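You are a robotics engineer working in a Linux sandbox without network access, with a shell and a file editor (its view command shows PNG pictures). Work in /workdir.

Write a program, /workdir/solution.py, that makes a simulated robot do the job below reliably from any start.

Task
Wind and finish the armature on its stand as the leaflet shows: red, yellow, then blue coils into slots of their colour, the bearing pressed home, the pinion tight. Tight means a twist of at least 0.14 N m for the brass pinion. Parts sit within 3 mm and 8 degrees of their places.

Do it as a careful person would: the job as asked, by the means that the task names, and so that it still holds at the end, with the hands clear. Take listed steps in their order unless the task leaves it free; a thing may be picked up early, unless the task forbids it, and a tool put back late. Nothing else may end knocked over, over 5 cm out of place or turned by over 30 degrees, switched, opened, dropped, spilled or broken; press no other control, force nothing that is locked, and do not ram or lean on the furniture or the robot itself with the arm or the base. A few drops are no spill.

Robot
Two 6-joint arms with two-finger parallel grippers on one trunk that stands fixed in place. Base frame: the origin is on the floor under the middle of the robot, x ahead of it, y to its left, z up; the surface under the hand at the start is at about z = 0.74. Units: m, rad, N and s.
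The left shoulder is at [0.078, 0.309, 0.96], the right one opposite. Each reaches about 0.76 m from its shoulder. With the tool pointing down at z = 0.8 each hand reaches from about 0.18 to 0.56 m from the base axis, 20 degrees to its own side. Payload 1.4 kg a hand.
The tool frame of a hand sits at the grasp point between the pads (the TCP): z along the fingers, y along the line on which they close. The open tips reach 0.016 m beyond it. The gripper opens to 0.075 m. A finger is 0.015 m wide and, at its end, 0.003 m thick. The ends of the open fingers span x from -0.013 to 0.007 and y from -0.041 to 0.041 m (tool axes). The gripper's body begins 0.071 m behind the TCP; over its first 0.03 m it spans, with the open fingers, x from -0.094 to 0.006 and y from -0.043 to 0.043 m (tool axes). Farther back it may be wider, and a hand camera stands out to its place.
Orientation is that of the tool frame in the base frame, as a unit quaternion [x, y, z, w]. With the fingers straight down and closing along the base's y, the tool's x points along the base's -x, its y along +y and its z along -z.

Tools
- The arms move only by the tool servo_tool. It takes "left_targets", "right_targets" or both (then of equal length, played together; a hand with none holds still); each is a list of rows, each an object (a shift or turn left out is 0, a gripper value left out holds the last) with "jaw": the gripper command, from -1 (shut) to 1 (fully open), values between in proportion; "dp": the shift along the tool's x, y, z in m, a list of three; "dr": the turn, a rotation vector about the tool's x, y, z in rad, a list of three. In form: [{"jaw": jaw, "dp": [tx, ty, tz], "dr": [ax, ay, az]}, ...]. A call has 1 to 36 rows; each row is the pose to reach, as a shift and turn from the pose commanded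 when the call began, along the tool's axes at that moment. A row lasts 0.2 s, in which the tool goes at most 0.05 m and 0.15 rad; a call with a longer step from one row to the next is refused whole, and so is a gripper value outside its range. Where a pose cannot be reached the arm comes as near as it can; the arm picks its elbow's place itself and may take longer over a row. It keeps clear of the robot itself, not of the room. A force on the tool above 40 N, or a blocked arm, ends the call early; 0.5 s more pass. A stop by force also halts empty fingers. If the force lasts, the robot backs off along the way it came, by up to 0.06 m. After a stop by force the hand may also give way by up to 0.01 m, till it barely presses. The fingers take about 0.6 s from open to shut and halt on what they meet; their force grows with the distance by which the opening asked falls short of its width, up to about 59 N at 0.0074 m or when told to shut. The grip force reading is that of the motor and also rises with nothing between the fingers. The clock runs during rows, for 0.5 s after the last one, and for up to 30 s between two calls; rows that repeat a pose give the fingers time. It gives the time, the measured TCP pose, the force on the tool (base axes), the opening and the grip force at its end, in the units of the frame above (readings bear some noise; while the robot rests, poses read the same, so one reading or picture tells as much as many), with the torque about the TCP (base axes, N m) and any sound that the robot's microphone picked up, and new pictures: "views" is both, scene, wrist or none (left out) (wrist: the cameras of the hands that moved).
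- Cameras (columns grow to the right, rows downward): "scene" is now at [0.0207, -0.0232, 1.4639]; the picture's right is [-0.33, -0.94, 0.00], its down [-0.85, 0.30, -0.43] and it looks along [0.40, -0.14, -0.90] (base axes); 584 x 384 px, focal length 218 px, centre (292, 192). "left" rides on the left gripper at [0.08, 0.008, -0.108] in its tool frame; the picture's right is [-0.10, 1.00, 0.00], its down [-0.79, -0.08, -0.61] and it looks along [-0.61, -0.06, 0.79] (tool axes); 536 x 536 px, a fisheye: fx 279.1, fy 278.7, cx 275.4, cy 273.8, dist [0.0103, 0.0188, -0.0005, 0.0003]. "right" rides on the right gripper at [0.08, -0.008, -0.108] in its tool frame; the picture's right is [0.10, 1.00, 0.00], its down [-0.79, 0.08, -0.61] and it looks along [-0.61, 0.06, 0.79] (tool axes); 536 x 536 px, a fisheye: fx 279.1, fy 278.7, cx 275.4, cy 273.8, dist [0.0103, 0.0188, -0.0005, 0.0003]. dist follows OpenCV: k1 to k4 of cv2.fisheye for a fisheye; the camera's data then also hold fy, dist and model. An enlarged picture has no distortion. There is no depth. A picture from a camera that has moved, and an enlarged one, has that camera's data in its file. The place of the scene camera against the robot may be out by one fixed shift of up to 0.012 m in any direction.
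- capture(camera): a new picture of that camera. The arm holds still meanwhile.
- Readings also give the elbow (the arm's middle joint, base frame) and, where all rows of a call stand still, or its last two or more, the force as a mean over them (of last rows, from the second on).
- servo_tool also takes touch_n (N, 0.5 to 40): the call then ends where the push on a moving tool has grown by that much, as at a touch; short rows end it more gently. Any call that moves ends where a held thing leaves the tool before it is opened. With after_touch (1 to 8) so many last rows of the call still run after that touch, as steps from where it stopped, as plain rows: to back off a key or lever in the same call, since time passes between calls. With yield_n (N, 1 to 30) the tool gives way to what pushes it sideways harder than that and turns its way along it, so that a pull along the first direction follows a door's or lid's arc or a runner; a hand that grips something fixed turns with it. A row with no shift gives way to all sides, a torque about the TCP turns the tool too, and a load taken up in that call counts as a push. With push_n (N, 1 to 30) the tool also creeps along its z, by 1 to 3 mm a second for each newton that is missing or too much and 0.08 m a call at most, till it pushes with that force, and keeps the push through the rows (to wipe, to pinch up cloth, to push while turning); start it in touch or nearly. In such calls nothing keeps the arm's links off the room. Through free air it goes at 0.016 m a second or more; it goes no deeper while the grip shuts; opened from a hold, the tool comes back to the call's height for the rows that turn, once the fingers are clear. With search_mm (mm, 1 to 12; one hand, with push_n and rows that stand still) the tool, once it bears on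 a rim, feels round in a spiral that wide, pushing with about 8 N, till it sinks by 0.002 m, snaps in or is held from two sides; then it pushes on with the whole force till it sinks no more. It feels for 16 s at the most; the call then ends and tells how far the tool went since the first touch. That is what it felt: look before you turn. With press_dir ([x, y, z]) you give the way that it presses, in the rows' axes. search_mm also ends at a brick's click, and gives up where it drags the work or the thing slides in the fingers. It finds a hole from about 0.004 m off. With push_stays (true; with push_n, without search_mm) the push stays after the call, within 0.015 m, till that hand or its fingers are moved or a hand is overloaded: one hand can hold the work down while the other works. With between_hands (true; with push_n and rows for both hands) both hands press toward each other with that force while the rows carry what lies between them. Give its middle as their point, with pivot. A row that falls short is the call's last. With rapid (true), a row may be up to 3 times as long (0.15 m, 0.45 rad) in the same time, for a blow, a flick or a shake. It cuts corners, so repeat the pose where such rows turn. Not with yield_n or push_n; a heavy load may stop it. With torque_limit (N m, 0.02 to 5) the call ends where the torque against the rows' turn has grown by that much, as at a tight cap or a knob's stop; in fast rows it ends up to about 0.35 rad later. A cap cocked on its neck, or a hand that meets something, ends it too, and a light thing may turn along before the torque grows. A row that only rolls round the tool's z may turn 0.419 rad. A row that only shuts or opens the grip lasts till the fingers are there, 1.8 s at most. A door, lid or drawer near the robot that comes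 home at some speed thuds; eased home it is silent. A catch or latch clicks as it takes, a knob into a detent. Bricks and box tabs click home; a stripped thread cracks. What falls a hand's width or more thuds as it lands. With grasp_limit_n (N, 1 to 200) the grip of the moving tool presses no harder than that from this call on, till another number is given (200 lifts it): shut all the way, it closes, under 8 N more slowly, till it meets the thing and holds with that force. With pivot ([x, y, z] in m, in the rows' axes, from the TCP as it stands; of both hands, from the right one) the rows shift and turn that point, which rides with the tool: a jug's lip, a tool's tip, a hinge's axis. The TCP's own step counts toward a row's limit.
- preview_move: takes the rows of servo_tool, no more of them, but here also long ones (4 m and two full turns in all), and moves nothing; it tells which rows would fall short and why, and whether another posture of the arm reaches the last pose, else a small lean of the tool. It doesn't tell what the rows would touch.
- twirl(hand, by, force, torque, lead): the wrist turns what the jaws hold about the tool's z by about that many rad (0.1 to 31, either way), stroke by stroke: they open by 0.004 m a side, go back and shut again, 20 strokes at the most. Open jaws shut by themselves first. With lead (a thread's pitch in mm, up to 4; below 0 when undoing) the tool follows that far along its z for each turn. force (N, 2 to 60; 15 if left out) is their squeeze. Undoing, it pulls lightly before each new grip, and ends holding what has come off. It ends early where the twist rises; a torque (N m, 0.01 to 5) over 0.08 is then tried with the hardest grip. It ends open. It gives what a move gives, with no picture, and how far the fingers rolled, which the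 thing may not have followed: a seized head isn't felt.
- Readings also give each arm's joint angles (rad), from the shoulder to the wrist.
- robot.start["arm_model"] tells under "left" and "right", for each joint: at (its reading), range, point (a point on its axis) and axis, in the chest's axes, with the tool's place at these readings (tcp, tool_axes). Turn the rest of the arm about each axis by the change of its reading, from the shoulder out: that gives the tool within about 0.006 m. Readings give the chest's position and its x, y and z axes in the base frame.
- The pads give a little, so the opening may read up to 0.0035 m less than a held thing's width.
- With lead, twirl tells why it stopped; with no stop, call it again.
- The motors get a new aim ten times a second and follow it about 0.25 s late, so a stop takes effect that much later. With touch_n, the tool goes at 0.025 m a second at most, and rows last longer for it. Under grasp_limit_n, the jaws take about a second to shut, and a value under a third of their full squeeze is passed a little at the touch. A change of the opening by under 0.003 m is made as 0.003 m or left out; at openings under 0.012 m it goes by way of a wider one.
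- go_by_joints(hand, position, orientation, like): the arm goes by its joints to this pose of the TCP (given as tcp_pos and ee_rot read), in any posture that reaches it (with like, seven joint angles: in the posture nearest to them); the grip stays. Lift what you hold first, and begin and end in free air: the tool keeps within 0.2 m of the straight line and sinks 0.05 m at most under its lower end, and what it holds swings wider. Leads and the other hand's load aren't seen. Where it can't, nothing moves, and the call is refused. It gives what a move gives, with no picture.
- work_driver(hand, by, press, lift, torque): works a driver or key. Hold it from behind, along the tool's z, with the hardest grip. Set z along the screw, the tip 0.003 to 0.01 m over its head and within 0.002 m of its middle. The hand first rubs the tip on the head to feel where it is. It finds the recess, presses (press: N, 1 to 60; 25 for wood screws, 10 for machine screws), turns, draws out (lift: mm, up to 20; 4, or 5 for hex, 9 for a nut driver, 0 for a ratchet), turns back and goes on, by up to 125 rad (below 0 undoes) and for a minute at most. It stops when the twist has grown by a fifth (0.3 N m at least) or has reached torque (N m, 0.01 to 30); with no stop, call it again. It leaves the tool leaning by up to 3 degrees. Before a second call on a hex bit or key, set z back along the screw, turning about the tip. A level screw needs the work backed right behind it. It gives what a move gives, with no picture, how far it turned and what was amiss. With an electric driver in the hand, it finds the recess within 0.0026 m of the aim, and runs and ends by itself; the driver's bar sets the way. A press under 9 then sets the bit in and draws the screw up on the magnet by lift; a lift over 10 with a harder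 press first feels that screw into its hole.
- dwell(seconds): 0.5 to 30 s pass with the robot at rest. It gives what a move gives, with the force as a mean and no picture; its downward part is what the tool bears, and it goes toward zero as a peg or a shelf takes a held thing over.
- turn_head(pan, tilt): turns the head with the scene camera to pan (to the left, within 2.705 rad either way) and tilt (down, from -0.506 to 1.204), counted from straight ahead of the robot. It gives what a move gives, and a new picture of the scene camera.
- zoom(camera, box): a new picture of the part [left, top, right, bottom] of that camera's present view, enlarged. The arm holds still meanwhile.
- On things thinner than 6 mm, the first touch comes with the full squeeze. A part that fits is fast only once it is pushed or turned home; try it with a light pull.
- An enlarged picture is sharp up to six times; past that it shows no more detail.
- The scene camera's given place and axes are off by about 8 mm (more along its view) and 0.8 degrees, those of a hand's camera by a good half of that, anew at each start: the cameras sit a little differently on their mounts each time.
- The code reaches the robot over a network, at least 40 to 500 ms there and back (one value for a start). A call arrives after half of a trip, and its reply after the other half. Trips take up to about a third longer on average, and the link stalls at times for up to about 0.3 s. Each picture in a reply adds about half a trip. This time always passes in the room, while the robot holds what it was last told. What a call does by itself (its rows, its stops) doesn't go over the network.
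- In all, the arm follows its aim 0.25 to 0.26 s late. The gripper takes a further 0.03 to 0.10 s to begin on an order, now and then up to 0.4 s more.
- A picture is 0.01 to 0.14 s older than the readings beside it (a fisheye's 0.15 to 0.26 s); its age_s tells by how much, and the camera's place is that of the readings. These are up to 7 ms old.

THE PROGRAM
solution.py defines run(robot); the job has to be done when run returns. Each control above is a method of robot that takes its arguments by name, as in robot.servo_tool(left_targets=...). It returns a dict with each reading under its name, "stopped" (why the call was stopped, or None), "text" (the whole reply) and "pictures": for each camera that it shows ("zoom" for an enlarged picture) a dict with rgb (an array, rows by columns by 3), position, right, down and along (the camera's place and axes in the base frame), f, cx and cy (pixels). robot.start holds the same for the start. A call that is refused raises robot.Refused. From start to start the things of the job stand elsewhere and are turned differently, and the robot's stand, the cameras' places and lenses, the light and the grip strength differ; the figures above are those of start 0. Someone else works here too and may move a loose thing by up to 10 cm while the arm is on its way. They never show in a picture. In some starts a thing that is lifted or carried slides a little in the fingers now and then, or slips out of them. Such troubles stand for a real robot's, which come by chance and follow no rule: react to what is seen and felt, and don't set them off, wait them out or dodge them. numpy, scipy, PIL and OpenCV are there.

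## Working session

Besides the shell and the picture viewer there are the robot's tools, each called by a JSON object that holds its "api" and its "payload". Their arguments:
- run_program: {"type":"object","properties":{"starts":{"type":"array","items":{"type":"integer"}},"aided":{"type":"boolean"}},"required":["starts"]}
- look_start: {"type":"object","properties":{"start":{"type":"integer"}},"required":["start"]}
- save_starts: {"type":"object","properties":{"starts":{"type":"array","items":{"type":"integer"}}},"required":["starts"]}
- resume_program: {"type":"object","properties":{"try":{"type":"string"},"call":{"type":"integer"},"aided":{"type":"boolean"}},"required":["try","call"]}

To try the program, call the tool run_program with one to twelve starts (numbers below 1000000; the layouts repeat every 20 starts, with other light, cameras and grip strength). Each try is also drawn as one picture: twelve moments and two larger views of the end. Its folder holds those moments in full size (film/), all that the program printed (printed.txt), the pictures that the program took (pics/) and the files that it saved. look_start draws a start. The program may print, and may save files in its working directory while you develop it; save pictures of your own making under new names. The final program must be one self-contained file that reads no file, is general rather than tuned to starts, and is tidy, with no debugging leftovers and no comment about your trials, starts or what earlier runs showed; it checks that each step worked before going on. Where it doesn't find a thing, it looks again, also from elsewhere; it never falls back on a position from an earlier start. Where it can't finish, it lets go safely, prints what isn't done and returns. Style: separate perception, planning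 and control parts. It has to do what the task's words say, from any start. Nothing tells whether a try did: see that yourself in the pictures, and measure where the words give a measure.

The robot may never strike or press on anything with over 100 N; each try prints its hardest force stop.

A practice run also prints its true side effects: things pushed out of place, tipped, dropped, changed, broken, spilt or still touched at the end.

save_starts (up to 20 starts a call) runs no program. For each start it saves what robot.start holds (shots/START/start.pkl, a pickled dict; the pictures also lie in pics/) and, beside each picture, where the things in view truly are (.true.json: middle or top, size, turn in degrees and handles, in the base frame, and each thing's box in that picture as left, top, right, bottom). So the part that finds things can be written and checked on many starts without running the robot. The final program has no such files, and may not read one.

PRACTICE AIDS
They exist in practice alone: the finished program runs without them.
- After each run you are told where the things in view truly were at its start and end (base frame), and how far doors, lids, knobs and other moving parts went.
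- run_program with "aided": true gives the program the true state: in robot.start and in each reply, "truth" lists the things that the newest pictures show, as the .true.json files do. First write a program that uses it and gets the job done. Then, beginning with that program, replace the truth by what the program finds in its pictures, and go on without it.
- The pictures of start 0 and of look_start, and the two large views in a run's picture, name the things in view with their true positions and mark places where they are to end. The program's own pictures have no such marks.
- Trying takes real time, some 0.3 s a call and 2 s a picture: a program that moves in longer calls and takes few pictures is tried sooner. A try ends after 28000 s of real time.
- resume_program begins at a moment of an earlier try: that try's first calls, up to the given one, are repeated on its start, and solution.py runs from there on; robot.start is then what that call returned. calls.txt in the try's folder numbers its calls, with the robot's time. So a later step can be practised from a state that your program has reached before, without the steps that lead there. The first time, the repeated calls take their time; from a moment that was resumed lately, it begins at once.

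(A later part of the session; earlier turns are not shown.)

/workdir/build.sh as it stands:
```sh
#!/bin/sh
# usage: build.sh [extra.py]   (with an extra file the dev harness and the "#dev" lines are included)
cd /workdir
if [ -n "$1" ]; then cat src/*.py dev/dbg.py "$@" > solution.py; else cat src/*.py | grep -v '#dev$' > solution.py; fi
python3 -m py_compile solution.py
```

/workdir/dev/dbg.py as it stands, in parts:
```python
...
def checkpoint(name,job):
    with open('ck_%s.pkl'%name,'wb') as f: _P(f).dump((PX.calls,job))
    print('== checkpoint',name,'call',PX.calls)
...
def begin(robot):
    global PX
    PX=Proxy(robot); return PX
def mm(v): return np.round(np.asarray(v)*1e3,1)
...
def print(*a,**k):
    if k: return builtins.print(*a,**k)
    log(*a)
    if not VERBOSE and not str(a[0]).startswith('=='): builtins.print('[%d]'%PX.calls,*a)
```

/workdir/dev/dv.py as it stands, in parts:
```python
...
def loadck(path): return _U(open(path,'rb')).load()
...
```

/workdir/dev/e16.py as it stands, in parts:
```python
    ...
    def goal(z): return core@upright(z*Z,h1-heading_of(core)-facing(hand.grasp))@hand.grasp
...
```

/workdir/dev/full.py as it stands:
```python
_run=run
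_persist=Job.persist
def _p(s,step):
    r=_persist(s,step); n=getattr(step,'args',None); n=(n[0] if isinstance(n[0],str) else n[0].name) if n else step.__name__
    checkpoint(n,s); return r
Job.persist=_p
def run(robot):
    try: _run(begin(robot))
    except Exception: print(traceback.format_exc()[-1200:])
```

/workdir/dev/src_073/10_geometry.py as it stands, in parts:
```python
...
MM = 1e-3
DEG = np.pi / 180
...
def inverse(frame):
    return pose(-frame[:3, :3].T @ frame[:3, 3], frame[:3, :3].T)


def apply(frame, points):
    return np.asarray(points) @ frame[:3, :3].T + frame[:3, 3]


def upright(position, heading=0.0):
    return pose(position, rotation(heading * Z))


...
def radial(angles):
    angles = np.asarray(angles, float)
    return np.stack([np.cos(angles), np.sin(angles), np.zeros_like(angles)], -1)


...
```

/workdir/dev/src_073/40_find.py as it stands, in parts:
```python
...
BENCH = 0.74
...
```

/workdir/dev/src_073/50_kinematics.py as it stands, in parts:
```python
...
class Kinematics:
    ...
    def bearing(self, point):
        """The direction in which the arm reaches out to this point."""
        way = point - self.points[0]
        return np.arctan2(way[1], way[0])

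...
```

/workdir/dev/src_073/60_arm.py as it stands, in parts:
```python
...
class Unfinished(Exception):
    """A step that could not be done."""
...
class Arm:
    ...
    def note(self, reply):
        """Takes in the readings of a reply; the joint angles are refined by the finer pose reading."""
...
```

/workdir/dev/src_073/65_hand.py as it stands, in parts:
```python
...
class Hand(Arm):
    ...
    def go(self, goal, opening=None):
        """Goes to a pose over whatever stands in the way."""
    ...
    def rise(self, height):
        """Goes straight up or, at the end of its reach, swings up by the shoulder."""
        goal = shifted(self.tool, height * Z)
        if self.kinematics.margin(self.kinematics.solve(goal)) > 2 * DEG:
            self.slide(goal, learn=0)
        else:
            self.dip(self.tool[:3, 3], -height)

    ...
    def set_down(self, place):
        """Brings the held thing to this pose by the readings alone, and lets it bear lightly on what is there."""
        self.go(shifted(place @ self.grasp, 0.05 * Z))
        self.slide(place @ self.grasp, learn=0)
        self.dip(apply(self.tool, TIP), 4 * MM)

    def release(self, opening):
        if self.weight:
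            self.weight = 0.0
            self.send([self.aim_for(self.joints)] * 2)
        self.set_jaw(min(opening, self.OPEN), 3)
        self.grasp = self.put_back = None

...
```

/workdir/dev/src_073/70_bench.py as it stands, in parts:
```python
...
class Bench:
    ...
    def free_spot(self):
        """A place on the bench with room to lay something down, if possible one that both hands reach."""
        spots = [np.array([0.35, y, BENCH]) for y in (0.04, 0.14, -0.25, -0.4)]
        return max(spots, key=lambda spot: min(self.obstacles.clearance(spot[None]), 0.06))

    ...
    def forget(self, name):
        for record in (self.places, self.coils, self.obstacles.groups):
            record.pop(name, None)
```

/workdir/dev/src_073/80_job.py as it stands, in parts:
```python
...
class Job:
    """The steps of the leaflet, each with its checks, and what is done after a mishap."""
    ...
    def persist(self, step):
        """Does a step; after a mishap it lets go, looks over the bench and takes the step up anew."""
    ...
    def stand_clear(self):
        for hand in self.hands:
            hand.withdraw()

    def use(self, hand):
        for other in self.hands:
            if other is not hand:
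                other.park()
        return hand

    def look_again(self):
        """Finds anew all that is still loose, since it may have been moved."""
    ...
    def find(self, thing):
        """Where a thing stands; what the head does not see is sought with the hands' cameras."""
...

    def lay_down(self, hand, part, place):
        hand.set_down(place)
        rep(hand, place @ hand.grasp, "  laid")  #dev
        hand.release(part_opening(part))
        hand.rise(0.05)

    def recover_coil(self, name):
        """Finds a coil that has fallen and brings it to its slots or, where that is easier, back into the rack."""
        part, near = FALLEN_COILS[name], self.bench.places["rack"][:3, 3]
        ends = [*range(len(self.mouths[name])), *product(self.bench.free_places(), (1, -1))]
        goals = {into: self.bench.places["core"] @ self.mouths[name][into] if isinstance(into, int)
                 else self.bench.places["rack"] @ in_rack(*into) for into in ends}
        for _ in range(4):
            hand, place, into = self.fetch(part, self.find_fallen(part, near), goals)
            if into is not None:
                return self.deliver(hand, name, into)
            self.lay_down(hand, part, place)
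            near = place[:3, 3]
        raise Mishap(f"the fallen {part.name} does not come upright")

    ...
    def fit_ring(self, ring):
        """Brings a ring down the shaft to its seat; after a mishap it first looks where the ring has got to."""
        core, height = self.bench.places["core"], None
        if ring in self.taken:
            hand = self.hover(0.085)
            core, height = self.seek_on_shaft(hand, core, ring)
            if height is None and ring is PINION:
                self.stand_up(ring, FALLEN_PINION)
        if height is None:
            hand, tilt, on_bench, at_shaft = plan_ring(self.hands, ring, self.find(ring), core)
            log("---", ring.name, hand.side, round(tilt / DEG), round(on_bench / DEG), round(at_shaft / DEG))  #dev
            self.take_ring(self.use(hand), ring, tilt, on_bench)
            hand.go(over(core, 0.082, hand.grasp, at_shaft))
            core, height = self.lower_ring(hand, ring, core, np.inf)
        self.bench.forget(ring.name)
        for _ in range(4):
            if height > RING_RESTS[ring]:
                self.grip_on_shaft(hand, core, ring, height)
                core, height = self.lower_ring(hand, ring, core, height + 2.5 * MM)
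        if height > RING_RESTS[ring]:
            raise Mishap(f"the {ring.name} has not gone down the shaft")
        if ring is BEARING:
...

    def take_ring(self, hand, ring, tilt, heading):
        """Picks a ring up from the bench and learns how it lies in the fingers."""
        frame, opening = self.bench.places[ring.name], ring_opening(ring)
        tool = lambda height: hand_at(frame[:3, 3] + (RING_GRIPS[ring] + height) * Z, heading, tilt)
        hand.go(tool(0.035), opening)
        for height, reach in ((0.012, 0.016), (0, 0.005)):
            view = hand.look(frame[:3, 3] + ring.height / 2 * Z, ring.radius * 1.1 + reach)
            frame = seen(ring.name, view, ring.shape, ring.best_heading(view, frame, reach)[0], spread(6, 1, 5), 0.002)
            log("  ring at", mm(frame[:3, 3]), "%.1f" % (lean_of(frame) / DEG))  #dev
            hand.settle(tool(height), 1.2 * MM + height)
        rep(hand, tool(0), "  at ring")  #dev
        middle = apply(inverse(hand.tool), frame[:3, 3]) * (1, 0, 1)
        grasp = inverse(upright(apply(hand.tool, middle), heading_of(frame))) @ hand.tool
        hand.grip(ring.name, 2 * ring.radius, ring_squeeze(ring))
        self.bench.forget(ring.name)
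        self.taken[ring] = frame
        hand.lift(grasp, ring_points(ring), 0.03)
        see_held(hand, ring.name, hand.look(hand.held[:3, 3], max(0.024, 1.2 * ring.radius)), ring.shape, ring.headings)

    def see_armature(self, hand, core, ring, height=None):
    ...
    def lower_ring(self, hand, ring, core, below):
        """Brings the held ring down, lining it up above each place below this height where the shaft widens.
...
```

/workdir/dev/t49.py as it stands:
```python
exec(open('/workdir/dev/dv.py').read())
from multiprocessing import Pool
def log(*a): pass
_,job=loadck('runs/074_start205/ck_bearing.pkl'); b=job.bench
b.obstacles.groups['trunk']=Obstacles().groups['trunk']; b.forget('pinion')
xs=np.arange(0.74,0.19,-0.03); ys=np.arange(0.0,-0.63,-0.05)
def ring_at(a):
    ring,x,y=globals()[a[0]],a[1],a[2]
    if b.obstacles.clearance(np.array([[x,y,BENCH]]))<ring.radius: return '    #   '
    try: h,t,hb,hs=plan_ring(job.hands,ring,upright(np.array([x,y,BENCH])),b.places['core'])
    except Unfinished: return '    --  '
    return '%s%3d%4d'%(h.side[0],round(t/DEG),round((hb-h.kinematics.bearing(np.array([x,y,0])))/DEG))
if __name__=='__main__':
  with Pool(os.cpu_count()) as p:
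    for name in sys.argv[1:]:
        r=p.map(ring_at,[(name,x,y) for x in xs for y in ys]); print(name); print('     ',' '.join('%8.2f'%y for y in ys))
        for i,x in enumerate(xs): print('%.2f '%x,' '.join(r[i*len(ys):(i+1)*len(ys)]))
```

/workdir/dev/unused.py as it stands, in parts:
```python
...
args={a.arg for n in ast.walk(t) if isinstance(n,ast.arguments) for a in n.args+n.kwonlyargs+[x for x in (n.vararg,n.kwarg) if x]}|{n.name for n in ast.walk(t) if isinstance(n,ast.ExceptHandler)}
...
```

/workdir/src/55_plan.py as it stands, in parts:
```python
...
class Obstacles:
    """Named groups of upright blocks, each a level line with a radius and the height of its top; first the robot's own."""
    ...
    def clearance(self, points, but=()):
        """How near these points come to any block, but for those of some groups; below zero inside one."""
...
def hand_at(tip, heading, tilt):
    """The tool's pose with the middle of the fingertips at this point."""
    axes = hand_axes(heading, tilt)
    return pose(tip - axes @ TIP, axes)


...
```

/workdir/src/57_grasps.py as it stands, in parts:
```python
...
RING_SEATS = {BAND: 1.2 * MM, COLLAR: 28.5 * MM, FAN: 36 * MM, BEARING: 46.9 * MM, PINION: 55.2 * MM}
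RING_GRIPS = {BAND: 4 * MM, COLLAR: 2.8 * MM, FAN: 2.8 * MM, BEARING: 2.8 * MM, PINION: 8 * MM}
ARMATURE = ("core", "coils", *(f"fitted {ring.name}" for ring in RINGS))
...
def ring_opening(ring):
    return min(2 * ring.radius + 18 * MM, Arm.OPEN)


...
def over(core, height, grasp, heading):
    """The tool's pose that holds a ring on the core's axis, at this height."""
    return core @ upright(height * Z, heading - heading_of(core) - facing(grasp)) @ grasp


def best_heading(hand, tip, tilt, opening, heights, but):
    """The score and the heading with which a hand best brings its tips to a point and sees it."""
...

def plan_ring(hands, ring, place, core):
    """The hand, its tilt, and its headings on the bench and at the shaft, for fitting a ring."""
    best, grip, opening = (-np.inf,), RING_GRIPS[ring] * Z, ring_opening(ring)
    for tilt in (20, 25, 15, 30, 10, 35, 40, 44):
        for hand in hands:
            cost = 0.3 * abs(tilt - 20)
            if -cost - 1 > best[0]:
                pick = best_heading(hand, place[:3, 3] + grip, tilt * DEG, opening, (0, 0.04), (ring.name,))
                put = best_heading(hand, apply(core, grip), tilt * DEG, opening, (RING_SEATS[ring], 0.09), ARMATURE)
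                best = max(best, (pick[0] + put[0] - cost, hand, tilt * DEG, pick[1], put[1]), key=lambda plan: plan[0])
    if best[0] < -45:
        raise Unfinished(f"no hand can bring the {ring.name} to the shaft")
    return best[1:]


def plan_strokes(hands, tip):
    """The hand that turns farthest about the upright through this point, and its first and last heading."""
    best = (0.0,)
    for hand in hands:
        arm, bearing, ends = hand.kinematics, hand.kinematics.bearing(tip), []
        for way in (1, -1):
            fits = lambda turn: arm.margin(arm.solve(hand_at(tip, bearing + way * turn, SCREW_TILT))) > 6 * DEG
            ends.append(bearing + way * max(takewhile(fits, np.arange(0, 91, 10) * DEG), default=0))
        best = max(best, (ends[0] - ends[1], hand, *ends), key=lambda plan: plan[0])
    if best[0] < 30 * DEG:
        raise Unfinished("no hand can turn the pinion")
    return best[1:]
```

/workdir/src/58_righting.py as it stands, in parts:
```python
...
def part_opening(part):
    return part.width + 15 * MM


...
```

```bash
cd /workdir && cat dev/dv.py | head -30; ./build.sh dev/full.py; time python3 dev/t49.py COLLAR; grep -n "MOVED\|went amiss\|FAILED\|^\[[0-9]*\] ---" runs/077_start*/log.txt | cut -c1-170 | head -80
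```

```text
# dev helpers: loads src modules into one namespace
import glob,pickle,json,os,sys
for _f in sorted(glob.glob('/workdir/src/*.py')): exec(compile(open(_f).read(),_f,'exec'))
np.set_printoptions(precision=3,suppress=True,linewidth=200)
def loadpic(path):
    if path.endswith('.pkl'): return pickle.load(open(path,'rb'))
    d=json.load(open(path[:-4]+'.json')); d={k:(np.array(v) if isinstance(v,list) else v) for k,v in d.items()}
    d['rgb']=cv2.imread(path)[...,::-1].copy(); return d
def overlay(view,items,scale=2,gain=1.3,crop=None):
    im=np.clip(view.rgb*gain,0,255).astype(np.uint8)
    im=cv2.resize(im,None,fx=scale,fy=scale,interpolation=cv2.INTER_CUBIC)
    allp=[]
    for shape,frame in items:
        p=Probes(view,shape,frame); p.scan(5); m=p.misses(frame) if len(p.points) else []
        for uv,mm in zip(p.pixels,m):
            c=(0,255,0) if abs(mm)<1.2 else (255,160,0) if abs(mm)<6 else (255,0,255)
            cv2.circle(im,tuple(np.rint(((uv+0.5)*scale-0.5)*8).astype(int)),int(8*1.2),c,-1,cv2.LINE_AA,3)
        allp.append(p.pixels)
    if crop and sum(map(len,allp)):
        a=np.vstack(allp)*scale; lo=np.maximum(a.min(0)-crop,0).astype(int); hi=(a.max(0)+crop).astype(int)
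        im=im[lo[1]:hi[1],lo[0]:hi[0]]
    return im
def sheet(ims,out='/workdir/view/a.png',cols=3,size=None,labels=None):
    if size: ims=[cv2.resize(i,None,fx=size/max(i.shape[:2]),fy=size/max(i.shape[:2]),interpolation=cv2.INTER_AREA) for i in ims]
    h=max(i.shape[0] for i in ims); w=max(i.shape[1] for i in ims); rows=(len(ims)+cols-1)//cols
    M=np.zeros((h*rows,w*cols,3),np.uint8)
    for k,i in enumerate(ims):
        M[k//cols*h:k//cols*h+i.shape[0],k%cols*w:k%cols*w+i.shape[1]]=i
        if labels: cv2.putText(M,str(labels[k]),(k%cols*w+3,k//cols*h+14),0,0.45,(255,255,0),1,cv2.LINE_AA)
    cv2.imwrite(out,M[...,::-1])
COLLAR
          0.00    -0.05    -0.10    -0.15    -0.20    -0.25    -0.30    -0.35    -0.40    -0.45    -0.50    -0.55    -0.60
0.74      #        #        #        #        #        #        --       --       --       --       --       --       --  
0.71      #        #        #        #        #        #    r 44   0 r 44   0     --       --       --       --       --  
0.68      #        #        #        #        #    r 44  15 r 44   0 r 44   0 r 44   0 r 44   0 r 44   0     --       --  
0.65      #        #    r 44   0 r 40   0 r 40   0 r 35   0 r 35   0 r 35   0 r 40   0 r 40   0 r 44   0 r 44   0     --  
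0.62  r 44 -15 r 44  15 r 35   0 r 35   0 r 30   0 r 30   0 r 30   0 r 30   0 r 30   0 r 35   0 r 35   0 r 40   0 r 44   0
0.59  l 35   0 r 35  15 r 30   0 r 25   0 r 25   0 r 25   0 r 25   0 r 25   0 r 25   0 r 25   0 r 30   0 r 35   0 r 40   0
0.56  l 35   0 r 30  15 r 25   0 r 20   0 r 20   0 r 20   0 r 20   0 r 20   0 r 20   0 r 20   0 r 25   0 r 30   0 r 35   0
0.53  l 35   0 l 35   0 r 20   0 r 20 -15 r 20  30     #    r 15 -60 r 20   0 r 20   0 r 20   0 r 20   0 r 20   0 r 30   0
0.50  r 30  60     #        #        #    r 20 -45     #    r 20  75 r 20   0 r 20   0 r 20   0 r 20   0 r 20   0 r 20   0
0.47  r 30  60     #        #        #    r 20   0 r 20 -15 r 20   0 r 20   0 r 20   0 r 20   0 r 20   0 r 20   0 r 20   0
0.44  r 15  15     #        #        #    r 20   0 r 20   0 r 20   0 r 20   0 r 20   0 r 20   0 r 20   0 r 20   0 r 20   0
0.41  r 20   0     #        #        #    r 20   0 r 20   0 r 20   0 r 20   0 r 20   0 r 20   0 r 20   0 r 20   0 r 20   0
0.38  r 20   0     #        #        #    r 20 -15 r 20   0 r 20   0 r 20   0 r 20   0 r 20   0 r 20   0 r 20   0 r 20   0
0.35  r 20   0 r 20   0 r 20  45 r 20   0 r 20   0 r 20   0 r 20   0 r 20   0 r 20   0 r 20   0 r 20   0 r 20   0 r 20   0
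0.32  r 20   0 r 20   0 r 20   0 r 20  15 r 20  15 r 20  30 r 20 -45 r 20 -45 r 20 -30 r 20 -30 r 20 -15 r 20   0 r 20   0
0.29  r 20  15 r 20  15 r 20  15 r 20  30 r 20  30 r 20  45 r 20  60 r 20 -60 r 20 -45 r 20 -45 r 20 -30 r 20  15 r 20   0
0.26  r 20  30 r 20  30 r 20  45 r 20  45 r 20  60 r 20  75 r 20  75 r 20 -75 r 20 -60 r 20 -45 r 20 -45 r 20 -30 r 20   0
0.23  l 44 -90 l 44 -90 l 44 -90 l 44 -90 l 44 -75     --       --       --       --       --   r 20 -75 r 20  30 r 20   0
0.20      #        #        #        #        #        #        #        #        #        --   r 15 -45 r 20  30 r 20   0
runs/077_start11/log.txt:14:[28] --- core right 30 10
runs/077_start11/log.txt:37:[77] MOVED band [ 690.3 -366.5  740. ] right 35 0
runs/077_start11/log.txt:43:[87] --- band right 40 -7 27
runs/077_start11/log.txt:61:[127] MOVED collar [ 541.8 -180.3  740. ] right 20 0
runs/077_start11/log.txt:66:[137] --- collar right 20 13 27
runs/077_start11/log.txt:93:[197] MOVED fan [ 294.7 -321.4  740. ] right 20 -60
runs/077_start11/log.txt:97:[205] --- fan right 20 -68 27
runs/077_start11/log.txt:122:[268] MOVED bearing [ 281.9 -432.8  740. ] right 20 -30
runs/077_start11/log.txt:125:[276] --- bearing right 20 -65 27
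runs/077_start11/log.txt:145:[326] MOVED pinion [ 665.1 -473.3  740. ] right 35 0
runs/077_start11/log.txt:147:[332] --- pinion right 40 -17 27
runs/077_start2/log.txt:14:[29] --- core right 30 10
runs/077_start2/log.txt:39:[88] MOVED band [ 536.2 -336.4  740. ] right 20 0
runs/077_start2/log.txt:45:[99] --- band right 20 -19 27
runs/077_start2/log.txt:67:[142] MOVED collar [ 240.1 -182.5  740. ] left 44 -75
runs/077_start2/log.txt:72:[156] --- collar left 44 -141 -44
runs/077_start2/log.txt:164:[332] went amiss: the collar does not go over the shaft
runs/077_start2/log.txt:172:[358] --- collar left 44 -142 -44
runs/077_start2/log.txt:236:[468] went amiss: the collar does not go over the shaft
runs/077_start2/log.txt:244:[494] --- collar left 44 -143 -44
runs/077_start2/log.txt:318:[657] went amiss: the collar does not go over the shaft
runs/077_start2/log.txt:326:[683] FAILED the collar Unfinished('no hand can bring the collar to the shaft')
runs/077_start2/log.txt:332:[702] MOVED fan [ 273.  -296.7  740. ] right 20 -75
runs/077_start2/log.txt:337:[715] --- fan right 20 -74 27
runs/077_start2/log.txt:358:[763] MOVED bearing [ 257.7 -295.7  740. ] right 20 -90
runs/077_start2/log.txt:362:[775] --- bearing right 20 -89 27
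runs/077_start2/log.txt:394:[886] MOVED pinion [ 626.  -504.6  740. ] right 40 0
runs/077_start2/log.txt:397:[896] --- pinion right 35 -19 27
runs/077_start3/log.txt:14:[28] --- core right 29 9
runs/077_start3/log.txt:33:[70] MOVED band [ 642.9 -364.8  740. ] right 30 0
runs/077_start3/log.txt:39:[82] --- band right 30 -6 27
runs/077_start3/log.txt:55:[126] MOVED collar [ 232.3 -172.3  740. ] left 44 -90
runs/077_start3/log.txt:60:[140] --- collar left 44 -158 -45
runs/077_start3/log.txt:136:[274] went amiss: the collar does not go over the shaft
runs/077_start3/log.txt:144:[300] --- collar left 44 -159 -45
runs/077_start3/log.txt:145:[305] went amiss: the collar is not seen where it should be
runs/077_start3/log.txt:153:[324] --- collar right 20 57 27
runs/077_start3/log.txt:188:[420] MOVED fan [ 276.2 -239.6  740. ] right 20 45
runs/077_start3/log.txt:192:[432] --- fan right 20 64 27
runs/077_start3/log.txt:217:[486] MOVED bearing [ 261.5 -351.7  740. ] right 20 -75
runs/077_start3/log.txt:220:[497] --- bearing right 20 -86 27
runs/077_start3/log.txt:256:[604] MOVED pinion [ 716.6 -421.   740. ] right 44 0
runs/077_start3/log.txt:258:[614] --- pinion right 44 -10 27
runs/077_start5/log.txt:14:[33] --- core right 30 10
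runs/077_start5/log.txt:37:[82] MOVED band [ 593.4 -270.8  740. ] right 20 0
runs/077_start5/log.txt:43:[92] --- band right 20 2 27
runs/077_start5/log.txt:61:[135] MOVED collar [610.8   4.7 740. ] right 44 -30
runs/077_start5/log.txt:66:[147] --- collar right 44 -3 27
runs/077_start5/log.txt:144:[277] went amiss: the collar does not go over the shaft
runs/077_start5/log.txt:152:[300] --- collar right 44 42 27
runs/077_start5/log.txt:178:[345] went amiss: the collar does not come to rest over the shaft
runs/077_start5/log.txt:186:[369] --- collar right 40 42 27
runs/077_start5/log.txt:223:[469] MOVED fan [ 249.4 -240.9  740. ] left 44 -60
runs/077_start5/log.txt:227:[482] --- fan left 44 -130 -45
runs/077_start5/log.txt:250:[533] MOVED bearing [ 587.9 -427.2  740. ] right 25 0
runs/077_start5/log.txt:253:[540] --- bearing right 20 -14 27
runs/077_start5/log.txt:281:[607] MOVED pinion [ 707.2 -427.4  740. ] right 44 0
runs/077_start5/log.txt:283:[617] --- pinion right 44 -11 27
runs/077_start5/log.txt:284:[619] went amiss: the pinion is not seen where it should be
runs/077_start5/log.txt:286:[629] --- pinion right 44 -11 27
runs/077_start5/log.txt:287:[631] went amiss: the pinion is not seen where it should be
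runs/077_start5/log.txt:289:[641] --- pinion right 44 -11 27
runs/077_start6/log.txt:14:[28] --- core right 30 10
runs/077_start6/log.txt:33:[70] MOVED band [ 695.  -414.1  740. ] right 40 0
runs/077_start6/log.txt:39:[80] --- band right 40 -11 28
runs/077_start6/log.txt:57:[121] MOVED collar [ 321.5 -228.5  740. ] right 20 15
runs/077_start6/log.txt:62:[131] --- collar right 20 28 28
runs/077_start6/log.txt:87:[189] MOVED fan [ 326.2 -257.8  740. ] right 20 15
runs/077_start6/log.txt:91:[198] --- fan right 20 22 28
runs/077_start6/log.txt:112:[244] MOVED bearing [ 579.6 -444.7  740. ] right 20 0
runs/077_start6/log.txt:115:[251] --- bearing right 20 -17 28
runs/077_start6/log.txt:137:[307] MOVED pinion [ 331.4 -371.3  740. ] right 20 0
runs/077_start6/log.txt:139:[313] --- pinion right 20 -18 28
runs/077_start9/log.txt:14:[28] --- core right 31 11
runs/077_start9/log.txt:33:[70] MOVED band [ 589.5 -447.1  740. ] right 20 0
runs/077_start9/log.txt:39:[81] --- band right 20 -14 28
runs/077_start9/log.txt:40:[84] went amiss: the band is not seen where it should be
runs/077_start9/log.txt:46:[95] --- band right 20 -11 28
runs/077_start9/log.txt:62:[135] MOVED collar [ 232.2 -101.8  740. ] left 44 -90
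runs/077_start9/log.txt:67:[151] --- collar left 44 -156 -44
real	1m30.949s
user	2m38.329s
sys	0m0.162s
```

```bash
cd /workdir && cat src/55_plan.py; sed -n 1,225p src/60_arm.py
```

```text
# ======================================================================================
# Planning: grasps and routes that keep clear of the things on the bench
# ======================================================================================

TIP, CORNER = np.array([(1.5, 0, 16), (5.5, 0, 16)]) * MM


def spanned(corners, count):
    """Points along the sides of a closed polygon."""
    corners = np.asarray(corners, float)
    return np.vstack([np.linspace(a, b, count, endpoint=False) for a, b in zip(corners, np.roll(corners, -1, 0))])


def hand_points(opening, mount):
    """Points on the fingers, the gripper's body, the wrist and the camera on its stalk, in the tool's frame."""
    half = opening / MM / 2
    sections = (3, -5, 16), (5, -15, 5), (8, -28, -10), (14, -42, -27), (22, -62, -45), (30, -94, -62)
    fingers = [spanned([(6, half, z), (6, half + thick, z), (back, half + thick, z), (back, half, z)], 3) * (1, side, 1)
               for side in (-1, 1) for thick, back, z in sections]
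    body = [spanned(rectangle(50, 50, z) - 44 * X, 6) for z in (-71, -105)]
    wrist = rings((36, -135), (36, -170), (42, -210), count=10) - 44.5 * X
    camera = apply(mount, np.vstack([spanned(rectangle(12, 12, z), 2) for z in (-2, -26)]) * MM) / MM
    stalk = [np.linspace(camera.mean(0), (-15, 0, -150), 12) + corner for corner in rectangle(5, 5)[:, ::-1]]
    return np.vstack([*fingers, *body, wrist, camera, *stalk]) * MM


class Obstacles:
    """Named groups of upright blocks, each a level line with a radius and the height of its top; first the robot's own."""

    def __init__(self):
        self.groups = {}
        trunk = [((60, y), (60, y), 80, 500) for y in (-300, 300)]
        for inset in (25, 80):
            corners = (-100, inset - 462), (192 - inset, inset - 462), (192 - inset, 462 - inset), (-100, 462 - inset)
            trunk += [(start, end, inset, 142) for start, end in zip(corners, corners[1:])]
        self.walls("trunk", np.eye(4), *trunk)

    def post(self, name, middle, *profile):
        self.groups[name] = [np.r_[middle[:2], middle[:2], radius * MM, BENCH + top * MM] for radius, top in profile]

    def walls(self, name, frame, *blocks):
        place = lambda end: apply(frame, np.r_[end, 0] * MM)[:2]
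        self.groups[name] = [np.r_[place(a), place(b), radius * MM, BENCH + top * MM] for a, b, radius, top in blocks]

    def clearance(self, points, but=()):
        """How near these points come to any block, but for those of some groups; below zero inside one."""
        blocks = np.array([block for name, group in self.groups.items() if name not in but for block in group])
        way, offset = blocks[:, 2:4] - blocks[:, :2], points[:, None, :2] - blocks[:, :2]
        share = np.clip((offset * way).sum(-1) / ((way ** 2).sum(-1) + 1e-12), 0, 1)
        beside = np.linalg.norm(offset - share[..., None] * way, axis=-1) - blocks[:, 4]
        above = points[:, 2:] - blocks[:, 5]
        return float(np.where((beside > 0) & (above > 0), np.hypot(beside, above), np.maximum(beside, above)).min())


def hand_at(tip, heading, tilt):
    """The tool's pose with the middle of the fingertips at this point."""
    axes = hand_axes(heading, tilt)
    return pose(tip - axes @ TIP, axes)


def within_reach(kinematics, goal):
    """The joints for this pose or, out of reach, for the pose leant outward by as little as will do."""
    across = np.cross(radial(kinematics.bearing(goal[:3, 3])), Z)
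    for lean in np.arange(0, 31, 3) * DEG:
        joints = kinematics.solve(nudged(goal, np.r_[ORIGIN, lean * across]))
        if kinematics.margin(joints) > 2 * DEG:
            return joints
    return None


def nearest_pose(kinematics, goal):
    joints = within_reach(kinematics, goal)
    if joints is None:
        raise Unfinished(f"{goal[:3, 3].round(3)} is out of reach")
    return kinematics.forward(joints)


SEARCH_TILES = [np.array([x, y, BENCH]) for x in (0.28, 0.42, 0.57) for y in (-0.5, -0.34, -0.18, -0.02, 0.14, 0.3)]


def vantage(kinematics, spot):
    """A pose high over the bench from which the hand's camera sees round this spot."""
    bearing, short = kinematics.bearing(spot), min(0.1, norm((spot - kinematics.points[0])[:2]) - 0.25)
    return nearest_pose(kinematics, hand_at(spot - short * radial(bearing) + 0.2 * Z, bearing, 5 * DEG))


def plan_route(kinematics, joints, goal, points, obstacles):
    """Joint waypoints to a goal that keep these points of the hand and its load clear, over the lowest way."""
    def room(first, second):
        count = int(np.abs(second - first).max() / 0.04) + 2
        swept = [apply(kinematics.forward(first + share * (second - first)), points) for share in np.linspace(0, 1, count)]
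        return min(min(obstacles.clearance(moved), moved[:, 2].min() - BENCH) for moved in swept)

    start, end = kinematics.forward(joints), kinematics.forward(goal)
    wanted = [min(0.02, room(ends, ends) - 0.003) for ends in (joints, goal)]
    if room(joints, goal) > 0.02:
        return [goal]
    for height in np.arange(min(start[2, 3], end[2, 3]), 1.08, 0.015):
        up, down = (within_reach(kinematics, shifted(frame, max(height - frame[2, 3], 0) * Z)) for frame in (start, end))
        if up is None or down is None:
            continue
        if room(up, down) > min(0.02, room(up, up) - 0.002, room(down, down) - 0.002) > 0.008 \
                and room(joints, up) > wanted[0] and room(down, goal) > wanted[1]:
            return [up, down, goal]
    return None


# ======================================================================================
# Control: one arm with soft, sticky joints
# ======================================================================================

class Unfinished(Exception):
    """A step that could not be done."""


class Mishap(Unfinished):
    """Something went amiss that a fresh look and a new try may put right."""


def eased(rows):
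    """The parts of a way that are done after each row, where it takes so many rows at full pace."""
    count = max(1, int(np.ceil(1.5 * rows)))
    even = np.arange(1, count + 1) / count
    return even - 0.7 * np.sin(2 * np.pi * even) / (2 * np.pi)


class Arm:
    """Moves one arm by its joints, leading each by as much as its friction holds it back."""

    OPEN = 75 * MM
    STEP, TURN, ROWS, JERK = 0.045, 0.135, 36, 0.013
    SAG = np.array([-2, -3.2, -5.5, -0.7, -0.5, -0.5]) * 1e-3
    FRICTION = np.array([10.5, 33, 19.5, 27.5, 19, 17.5]) * 1e-3
    FRICTION_BY_REACH = np.array([0, 55, 0, 0, 0, 0]) * 1e-3
    PRELOAD = np.array([4, 0, 0, 0, 7, 7]) * 1e-3
    STIFFNESS = np.array([80.0, 80, 80, 10, 10, 10])
    READING_ERRORS = np.array([15, 15, 15, 60, 60, 60, 12, 12, 8]) * 1e-3
    SIGHTING_ERRORS = spread(3, 0.4, 0.7)

    def __init__(self, robot, side):
        self.robot, self.side = robot, side
        self.as_read = self.kinematics = Kinematics(robot.start, side)
        self.errors, self.doubt = np.zeros(9), np.diag(self.READING_ERRORS ** 2)
        self.aim, self.weight = self.as_read.home.copy(), 0.0
        self.leads = {sign: self.SAG + sign * self.FRICTION for sign in (-1, 1)}
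        self.note(robot.start)

    def note(self, reply):
        """Takes in the readings of a reply; the joint angles are refined by the finer pose reading."""
        read = lambda name: np.array(reply[f"{self.side}_{name}"], float)
        coarse = read("joint angles")[JOINTS]
        tool, jacobian = self.as_read.chain(coarse)
        miss = difference(pose(read("tcp_pos"), Rotation.from_quat(read("ee_rot")).as_matrix()), tool)
        weights = np.repeat([3.0, 0.5], 3)
        self.joints = coarse + np.linalg.lstsq(np.vstack([jacobian * weights[:, None], np.eye(6)]),
                                               np.r_[miss * weights, np.zeros(6)], rcond=None)[0]
        self.tool = self.kinematics.forward(self.joints)
        self.force, self.width, self.reply = read("force"), float(read("width")), reply

    def calibrate(self, seen, known):
        """Learns the errors of the readings from a landmark; returns where it is seen with them removed."""
        in_hand = inverse(self.tool) @ seen
        slope = np.hstack([self.kinematics.chain(self.joints)[1], np.eye(6, 3)])
        gain = self.doubt @ slope.T @ np.linalg.inv(slope @ self.doubt @ slope.T + np.diag(self.SIGHTING_ERRORS ** 2))
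        self.errors = self.errors + gain @ difference(known @ inverse(in_hand), self.tool)
        self.doubt = self.doubt - gain @ slope @ self.doubt
        self.kinematics = self.as_read.corrected(self.errors)
        self.tool = self.kinematics.forward(self.joints)
        return self.tool @ in_hand

    def send(self, aims, opening=None, **options):
        """Plays these joint aims, a row each, splitting a step too long for one row; tells whether all were played."""
        aims = np.clip(aims, self.kinematics.low + 0.004, self.kinematics.high - 0.004)
        rows, last = [], self.aim
        for aim in aims:
            step = difference(self.as_read.forward(aim), self.as_read.forward(last))
            count = int(max(norm(step[:3]) / self.STEP, norm(step[3:]) / self.TURN)) + 1
            rows += [last + (aim - last) * (k + 1) / count for k in range(count)]
            last = aim
        jaw = {} if opening is None else {"jaw": float(np.clip(2 * opening / self.OPEN - 1, -1, 1))}
        for first in range(0, len(rows), self.ROWS):
            part = rows[first:first + self.ROWS]
            back = inverse(self.as_read.forward(self.aim))
            steps = [back @ self.as_read.forward(aim) for aim in part]
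            targets = [{"dp": step[:3, 3].tolist(), "dr": rotation_vector(step[:3, :3]).tolist(), **jaw} for step in steps]
            self.note(self.robot.servo_tool(**{f"{self.side}_targets": targets}, **options))
            short = "out of reach" in self.reply["text"]
            self.aim = self.joints.copy() if short or "the measured one" in self.reply["text"] else part[-1]
            if short or self.reply["stopped"]:
                return False
        return True

    def aim_for(self, joints, ways=0):
        """The aim that draws each joint its way (1 or -1), or leaves it to friction with room to either side (0)."""
        rise = self.kinematics.chain(joints)[1][2]
        friction = (self.leads[1] - self.leads[-1]) / 2 + self.FRICTION_BY_REACH * (rise[3] - rise[1] - 0.44)
        middle = joints + self.weight * rise / self.STIFFNESS + (self.leads[1] + self.leads[-1]) / 2
        return middle + np.where(ways, ways * friction, self.PRELOAD)

    def led(self, path):
        """The aims that draw the joints along this path, which begins where they are."""
        aims, ways = [], np.zeros(6)
        for before, after in zip(path, path[1:]):
            moving = (np.abs(after - before) > 2e-4) & (np.abs(path - path[0]).max(0) > 1.5e-3)
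            ways = np.where(moving, np.sign(after - before), ways)
            if not aims:
                aims.append(0.15 * self.aim_for(before) + 0.85 * self.aim_for(before, ways))
            aims.append(self.aim_for(after, ways))
        return aims

    def follow(self, path, opening=None, learn=0.0):
        """Runs along a joint path and comes to rest at its end; learns this share of what the joints fall short."""
        path = np.array([self.joints, *path])
        aims = self.led(path)
        if not self.send(aims + [aims[-1], self.aim_for(path[-1])], opening):
            raise Mishap(self.reply["stopped"] or f"the {self.side} arm falls short of its goal")
        way, miss = path[-1] - path[-2], np.clip(path[-1] - self.joints, -0.01, 0.01)
        for sign in (-1, 1):
            self.leads[sign] += learn * miss * ((sign * way > 2e-4) & (sign * (path[-1] - path[0]) > 0.002))

    def joints_for(self, goal, joints=None):
        joints = self.kinematics.solve(goal, joints)
        if self.kinematics.margin(joints) < 0:
            raise Mishap(f"the {self.side} arm cannot reach {goal[:3, 3].round(3)}")
        return joints

    def legs(self, route, pace):
        """The joint path by way of these waypoints, eased at each."""
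        path, last = [], self.joints
        for joints in route:
            step = difference(self.kinematics.forward(joints), self.kinematics.forward(last))
            length = max(norm(step[:3]), norm(step[3:]) / 3, np.abs(joints - last).max() / 3)
            if length > 1e-3 or joints is route[-1]:
                path += list(last + eased(length / pace)[:, None] * (joints - last))
                last = joints
        return path

    def travel(self, route, opening=None):
        """Goes through free air; the way down from the last waypoint is slower, so that the arm does not swing."""
        if len(route) > 1:
            self.follow(self.legs(route[:-1], 0.035), opening)
        self.follow(self.legs(route[-1:], 0.018 if len(route) > 1 else 0.035), opening, 0.3)

    def line(self, goal, pace):
        """The joint path that takes the tool straight to a pose."""
        step, joints, path = difference(goal, self.tool), self.joints, []
        swing = np.abs(self.joints_for(goal) - joints)[:4].max()
        for share in eased(max(norm(step[:3]), norm(step[3:]) / 3, swing / 3.5) / pace):
            joints = self.joints_for(nudged(self.tool, share * step), joints)
            path.append(joints)
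        return path

    def slide(self, goal, opening=None, pace=0.008, learn=0.5):
        """Goes to a pose along a straight line."""
        self.follow(self.line(goal, pace), opening, learn)

    def dipped(self, point, depth):
        """The joints once the shoulder alone has lowered this point of the tool; that way it cannot stray."""
        shoulder = self.kinematics.chain(self.joints)[1][:, 1]
        rise = shoulder[2] + np.cross(shoulder[3:], point - self.tool[:3, 3])[2]
        return self.joints - depth / rise * np.eye(6)[1]

    def dip(self, point, depth, learn=0.0):
        step = self.dipped(point, depth) - self.joints
        self.follow(self.joints + eased(abs(depth) / 0.004)[:, None] * step, learn=learn)

    def push(self, force):
        """Bears down on what the tool touches, through the shoulder; tells whether something snapped home."""
        aims = []
        for share in (0.15, 0.3, 0.45, 0.6, 0.75, 0.9, 1, 1, 1, 1, 0.75, 0.5, 0.25, 0):
            self.weight = -share * force
            aims.append(self.aim_for(self.joints, np.eye(6)[1]))
        self.send(aims)
        snapped = "snap" in str(self.reply.get("heard"))
        self.send([self.aim_for(self.joints)] * 2)
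        return snapped

    def settle(self, goal, slack):
        """Slides to a pose and makes sure of its height."""
        self.slide(goal)
        for _ in range(3):
            if abs(self.tool[2, 3] - goal[2, 3]) > slack:
                self.dip(self.tool[:3, 3], self.tool[2, 3] - goal[2, 3], 0.8)

    def trim(self, point, shift, tolerance, turn=0.0):
        """Shifts a point of the tool sideways, and turns it about the upright, by the wrist's joints alone.

        A joint at rest breaks loose with a jerk, so for a small step it goes past its goal and comes back.
        """
        carried, goal, start = apply(inverse(self.tool), point), point + shift, self.tool
        for _ in range(8):
            point, jacobian = apply(self.tool, carried), self.kinematics.chain(self.joints)[1][:, 3:]
            slope = np.vstack([(jacobian[:3] + np.cross(jacobian[3:].T, point - self.tool[:3, 3]).T)[:2], jacobian[5]])
            miss, step = np.r_[(goal - point)[:2], turn - difference(self.tool, start)[5]], np.zeros(6)
            count = 3 if abs(miss[2]) > 0.8 * DEG else 2
            step[3:3 + count] = np.linalg.solve(slope[:count, :count], miss[:count])
            step[3:5] *= np.abs(step[3:5]) * np.linalg.norm(slope[:2, :2], axis=0) > 0.65 * tolerance
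            if not step.any() or abs(goal[2] - point[2]) > 5 * MM or norm(miss[:2]) > norm(shift[:2]) + 3 * MM:
                return
            past = self.joints + step + np.sign(step) * (np.abs(step) < self.JERK) * self.JERK
            self.follow([past, past, self.joints + step], learn=0.2)

    def swung(self, point, turns):
        """The path that turns the hand about the upright through a point while shoulder and elbow stand still."""
        free, weights = [0, 3, 4, 5], np.array([1, 1, 0.2, 0.03, 0.03, 0.3])
        path, joints = [], self.joints.copy()
        for turn in turns:
            goal = upright(point, turn) @ pose(-point) @ self.tool
            for _ in range(3):
                tool, jacobian = self.kinematics.chain(joints)
                miss = difference(goal, tool) * weights
                joints[free] += np.linalg.lstsq(jacobian[:, free] * weights[:, None], miss, rcond=None)[0]
            path.append(joints.copy())
        return path

    def swing(self, point, turn):
        self.follow(self.swung(point, turn * eased(abs(turn) / 0.125)))

    def twist(self, point, turn, torque):
        """Turns what the fingers hold, step by step, till it resists with this torque; tells whether it did."""
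        way, resisted = int(np.sign(turn * self.kinematics.chain(self.joints)[1][5, 5])), 0.0
        for aim in self.led(np.array([self.joints, *self.swung(point, np.arange(0, turn, np.sign(turn) * 0.035)[1:])])):
            if resisted < torque and self.send([aim]):
                resisted = way * (self.aim - self.joints - self.leads[way])[5] * self.STIFFNESS[5]
                log("    twist %.2f" % resisted, "%.1f" % (self.joints[5] / DEG), "w %.1f" % (self.width / MM))  #dev
        self.send([self.aim_for(self.joints)] * 2)
        return resisted >= torque

    def set_jaw(self, opening, rows=1, **options):
        self.send([self.aim] * rows, opening, **options)
```

```bash
cd /workdir && python3 - <<'EOF'
import re
p='src/57_grasps.py'; s=open(p).read()
a=s.index('def plan_ring('); b=s.index('def plan_strokes(')
s=s[:a]+'''RingCarry = namedtuple("RingCarry", "score hand tilt first last")


def plan_ring(hands, ring, place, goal, tilts, heights, but):
    """The hand, its tilt and its first and last heading, for carrying a ring to these heights over a goal."""
    best, grip, opening = RingCarry(-np.inf, None, 0, 0, 0), RING_GRIPS[ring] * Z, ring_opening(ring)
    for tilt, hand in product(tilts, hands):
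        cost = 0.3 * abs(tilt - 20)
        if -cost - 1 > best.score:
            pick, first = best_heading(hand, place[:3, 3] + grip, tilt * DEG, opening, (0, 0.04), (ring.name,))
            put, last = best_heading(hand, apply(goal, grip), tilt * DEG, opening, heights, but)
            best = max(best, RingCarry(pick + put - cost, hand, tilt * DEG, first, last), key=lambda carry: carry.score)
    return best


def plan_fitting(hands, ring, place, core):
    """The carry to the shaft; the hand is held steep enough for its camera to see the ring's bore."""
    return plan_ring(hands, ring, place, core, (20, 25, 15, 30, 10), (RING_SEATS[ring], 0.09), ARMATURE)


def plan_shifting(hands, ring, place, spot):
    """The carry to a spot on the bench, for which any tilt will do."""
    return plan_ring(hands, ring, place, spot, (20, 30, 10, 36, 0, 44, -12, -24), (0, 0.05), (ring.name,))


'''+s[b:]
open(p,'w').write(s)
EOF
cat > dev/t51.py <<'EOF'
exec(open('/workdir/dev/dv.py').read())
from multiprocessing import Pool
def log(*a): pass
_,job=loadck('runs/074_start205/ck_bearing.pkl'); b=job.bench
b.obstacles.groups['trunk']=Obstacles().groups['trunk']; b.forget('pinion')
xs=np.arange(0.72,0.19,-0.03); ys=np.arange(0.0,-0.63,-0.1)
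def ring_at(a):
    ring,x,y=globals()[a[0]],a[1],a[2]
    if b.obstacles.clearance(np.array([[x,y,BENCH]]))<ring.radius: return '        #           '
    at=upright(np.array([x,y,BENCH]))
    c=plan_fitting(job.hands,ring,at,b.places['core'])
    f=lambda c:'%s%3d%5.0f'%(c.hand.side[0],round(c.tilt/DEG),c.score) if c.hand else '    --   '
    return f(c)+'|'+(f(plan_shifting(job.hands,ring,at,upright(b.free_spot()))) if c.score<-12 else ' '*9)+' '
if __name__=='__main__':
  print(b.free_spot())
  with Pool(os.cpu_count()) as p:
    for name in sys.argv[1:]:
        r=p.map(ring_at,[(name,x,y) for x in xs for y in ys]); print(name); print('     ',' '.join('%12.2f        '%y for y in ys))
        for i,x in enumerate(xs): print('%.2f '%x,' '.join(r[i*len(ys):(i+1)*len(ys)]))
EOF
time python3 dev/t51.py COLLAR BAND
```

```text
[0.35 0.04 0.74]
COLLAR
              0.00                -0.10                -0.20                -0.30                -0.40                -0.50                -0.60        
0.72          #                    #                    #                --   |r 44 -102      --   |    --         --   |    --         --   |    --    
0.69          #                    #                    #                --   |r 44   -8      --   |r 44  -11      --   |r 44  -63      --   |    --    
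0.66          #                    #                --   |r 44   -8  r 30  -67|r 36   -6      --   |r 44   -7      --   |r 44   -8      --   |    --    
0.63          #                --   |r 44   -7  r 30   -9|           r 30   -3|           r 30   -7|               --   |r 36   -7      --   |r 44  -14 
0.60      --   |r 44   -8  r 30   -6|           r 25   -3|           r 25   -2|           r 25   -2|           r 30   -5|               --   |r 44   -7 
0.57  l 30  -21|l 36   -5  r 25   -2|           r 20   -0|           r 20   -0|           r 20   -0|           r 25   -2|           r 30  -18|r 36   -5 
0.54  r 30   -9|           r 20   -0|           r 20   -0|           r 15   -4|           r 20   -0|           r 20   -0|           r 30   -3|          
0.51  l 30  -30|l 20  -11  r 15  -34|r 10  -40  r 20   -1|           r 20   -4|           r 20   -0|           r 20   -0|           r 25   -2|          
0.48  r 30  -29|r 30  -29          #            r 20   -0|           r 20   -1|           r 20   -0|           r 20   -0|           r 20   -0|          
0.45  r 20  -24|l 20  -18          #            r 20   -0|           r 20   -0|           r 20   -0|           r 20   -0|           r 20   -0|          
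0.42  r 20   -0|                   #            r 20   -0|           r 20   -0|           r 20   -0|           r 20   -0|           r 20   -0|          
0.39  r 20   -0|                   #            r 20   -0|           r 20   -0|           r 20   -0|           r 20   -0|           r 20   -0|          
0.36  r 20   -0|           r 30   -4|           r 20   -0|           r 20   -0|           r 20   -0|           r 20   -0|           r 20   -0|          
0.33  r 20   -0|           r 20   -1|           r 20   -0|           r 20   -1|           r 20   -1|           r 20   -0|           r 20   -0|          
0.30  r 20   -0|           r 20   -0|           r 20   -1|           r 20   -2|           r 20   -1|           r 20   -1|           r 20   -0|          
0.27  r 20   -0|           r 20   -1|           r 20   -1|           r 20   -2|           r 20   -2|           r 20   -1|           r 20   -0|          
0.24  r 15  -38|l-12  -11  r 20  -34|r-12  -13  r 20  -37|r-12  -13  r 20  -36|r-12  -14  r 15  -41|r-12  -15  r 20   -2|           r 20   -0|          
0.21  r 30 -105|r-24  -34  l 30 -114|r-24  -31  l 30 -120|r-24  -31  r 20 -128|r-24  -31  r 20 -117|r-24  -33  r 20  -22|r  0   -9  r 20   -0|          
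BAND
              0.00                -0.10                -0.20                -0.30                -0.40                -0.50                -0.60        
0.72          #                    #                    #                    #                --   |    --         --   |    --         --   |    --    
0.69          #                    #                    #                --   |r 44   -8      --   |r 44  -11      --   |r 44  -64      --   |    --    
0.66          #                    #                    #            r 30  -68|r 36   -7      --   |r 44   -7      --   |r 44   -8      --   |    --    
0.63          #                --   |r 44   -7  r 30   -9|           r 30   -3|           r 30   -7|               --   |r 36   -7      --   |r 44  -14 
0.60      --   |r 44   -8  r 30   -6|           r 25   -3|           r 25   -2|           r 25   -2|           r 30   -5|               --   |r 44   -7 
0.57  l 30  -22|l 36   -5  r 25   -2|           r 20   -0|           r 20   -0|           r 20   -0|           r 25   -2|           r 30  -18|r 36   -5 
0.54  r 30  -10|           r 20   -0|           r 20   -0|                   #            r 20   -0|           r 20   -0|           r 30   -3|          
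0.51          #                    #            r 20   -1|                   #            r 20   -0|           r 20   -0|           r 25   -2|          
0.48          #                    #            r 20   -1|                   #            r 20   -0|           r 20   -0|           r 20   -0|          
0.45          #                    #            r 20   -2|           r 20   -0|           r 20   -0|           r 20   -0|           r 20   -0|          
0.42  r 20   -1|                   #            r 20   -2|           r 20   -0|           r 20   -0|           r 20   -0|           r 20   -0|          
0.39  r 20   -0|                   #            r 20   -1|           r 20   -0|           r 20   -0|           r 20   -0|           r 20   -0|          
0.36  r 20   -0|                   #            r 20   -0|           r 20   -0|           r 20   -0|           r 20   -0|           r 20   -0|          
0.33  r 20   -0|           r 20   -1|           r 20   -0|           r 20   -1|           r 20   -1|           r 20   -0|           r 20   -0|          
0.30  r 20   -0|           r 20   -0|           r 20   -1|           r 20   -2|           r 20   -1|           r 20   -1|           r 20   -0|          
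0.27  r 15   -2|           r 20   -1|           r 20   -2|           r 20   -3|           r 15   -4|           r 20   -1|           r 20   -0|          
0.24  r 20  -88|l-24  -17  l 30  -81|r-24  -16  r 20  -88|r-24  -16  r 20  -87|r-24  -16  r 10  -82|r-24  -16  r 15   -3|           r 20   -0|          
0.21          #                    #                    #                    #                    #            r 10  -24|r  0   -9  r 20   -0|          
real	2m3.179s
user	3m25.892s
sys	0m0.110s
```

```bash
cd /workdir && python3 - <<'EOF'
p='src/80_job.py'; s=open(p).read()
old=s[s.index('    def lay_down(self, hand, part, place):'):s.index('    def recover_coil(')]
s=s.replace(old,'')
assert s.count('self.lay_down(hand, part, place)')==2
s=s.replace('self.lay_down(hand, part, place)','hand.lay_down(place, part_opening(part))')
old=s[s.index('            hand, tilt, on_bench, at_shaft = plan_ring('):s.index('            core, height = self.lower_ring(hand, ring, core, np.inf)')]
s=s.replace(old,'''            carry = self.choose_carry(ring, core)
            hand = self.take_ring(ring, carry)
            hand.go(over(core, 0.082, hand.grasp, carry.last))
''')
old=s[s.index('    def take_ring('):s.index('        hand.go(tool(0.035), opening)')]
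s=s.replace(old,'''    def choose_carry(self, ring, core):
        """The carry that brings a ring to the shaft; a ring that lies awkwardly for that is first moved to a free spot."""
        carry, spot = plan_fitting(self.hands, ring, self.find(ring), core), upright(self.bench.free_spot())
        if carry.score < -15:
            shift = plan_shifting(self.hands, ring, self.find(ring), spot)
            if shift.score > max(carry.score + 10, -45):
                hand = self.take_ring(ring, shift)
                hand.lay_down(over(spot, 2 * MM, hand.grasp, shift.last) @ inverse(hand.grasp), ring_opening(ring))
                self.bench.note(ring, spot)
                carry = plan_fitting(self.hands, ring, spot, core)
        if carry.score < -45:
            raise Unfinished(f"no hand can bring the {ring.name} to the shaft")
        return carry

    def take_ring(self, ring, carry):
        """Picks a ring up from the bench and learns how it lies in the fingers; returns the hand."""
        log("---", ring.name, carry.hand.side, round(carry.tilt / DEG), round(carry.first / DEG), round(carry.last / DEG), "%.1f" % carry.score)  #dev
        hand, frame, opening = self.use(carry.hand), self.bench.places[ring.name], ring_opening(ring)
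        tool = lambda height: hand_at(frame[:3, 3] + (RING_GRIPS[ring] + height) * Z, carry.first, carry.tilt)
''')
old='''max(0.024, 1.2 * ring.radius)), ring.shape, ring.headings)
'''
assert s.count(old)==1
s=s.replace(old,old+'        return hand\n')
open(p,'w').write(s)
p='src/65_hand.py'; s=open(p).read()
s=s.replace('''    def release(self, opening):''','''    def lay_down(self, place, opening):
        self.set_down(place)
        self.release(opening)
        self.rise(0.05)

    def release(self, opening):''')
open(p,'w').write(s)
EOF
cat > dev/e48.py <<'EOF'
def relocate(job,ring,rng):
    b=job.bench; here=job.find(ring); opts=[]
    for a in np.arange(0,360,20)+rng.uniform(0,20):
        t=here[:3,3]+0.1*radial(a*DEG)
        if b.obstacles.clearance(t[None],(ring.name,'trunk'))>ring.radius+0.02:
            far=np.hypot(t[0]-0.06,t[1]+0.3)
            opts.append((max(far-0.5,(0.33-t[0])*1.2,-t[1]-0.53)+rng.uniform(0,0.03),t))
    for _,t in sorted(opts,key=lambda o:-o[0])[:5]:
        c=plan_shifting(job.hands,ring,here,upright(t))
        if c.score>-30: break
        print('   unreachable',ring.name,mm(t))
    else: return
    hand=job.take_ring(ring,c)
    hand.lay_down(over(upright(t),0.002,hand.grasp,c.last)@inverse(hand.grasp),ring_opening(ring)); del job.taken[ring]
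    print('MOVED',ring.name,mm(t),hand.side,round(c.tilt/DEG),round((c.last-hand.kinematics.bearing(t))/DEG))
    job.stand_clear(); b.forget(ring.name); job.look_again()
def run(robot):
    job=Job(begin(robot)); rng=np.random.default_rng(int(abs(robot.start['left_tcp_pos'][0])*1e4))
    steps=job.steps(); job.mouths={n:[] for n in job.mouths}
    for name,step in steps[:2]+steps[5:]:
        try:
            if isinstance(step,partial):
                try: relocate(job,step.args[0],rng)
                except Unfinished as e: print('move failed',e); job.stand_clear(); job.look_again(); job.taken.pop(step.args[0],None)
            job.persist(step); checkpoint(name.split()[-1],job)
        except Exception as e:
            print('FAILED',name,repr(e)); log(traceback.format_exc()[-1500:]); job.stand_clear()
    job.stand_clear()
EOF
./build.sh && python3 dev/unused.py; ./build.sh dev/e48.py
```

```text
unused ['_']
undefined []
sight {'hidden'}
lines 2321 longest [128, 128, 128, 128, 128] over 130: 0
```

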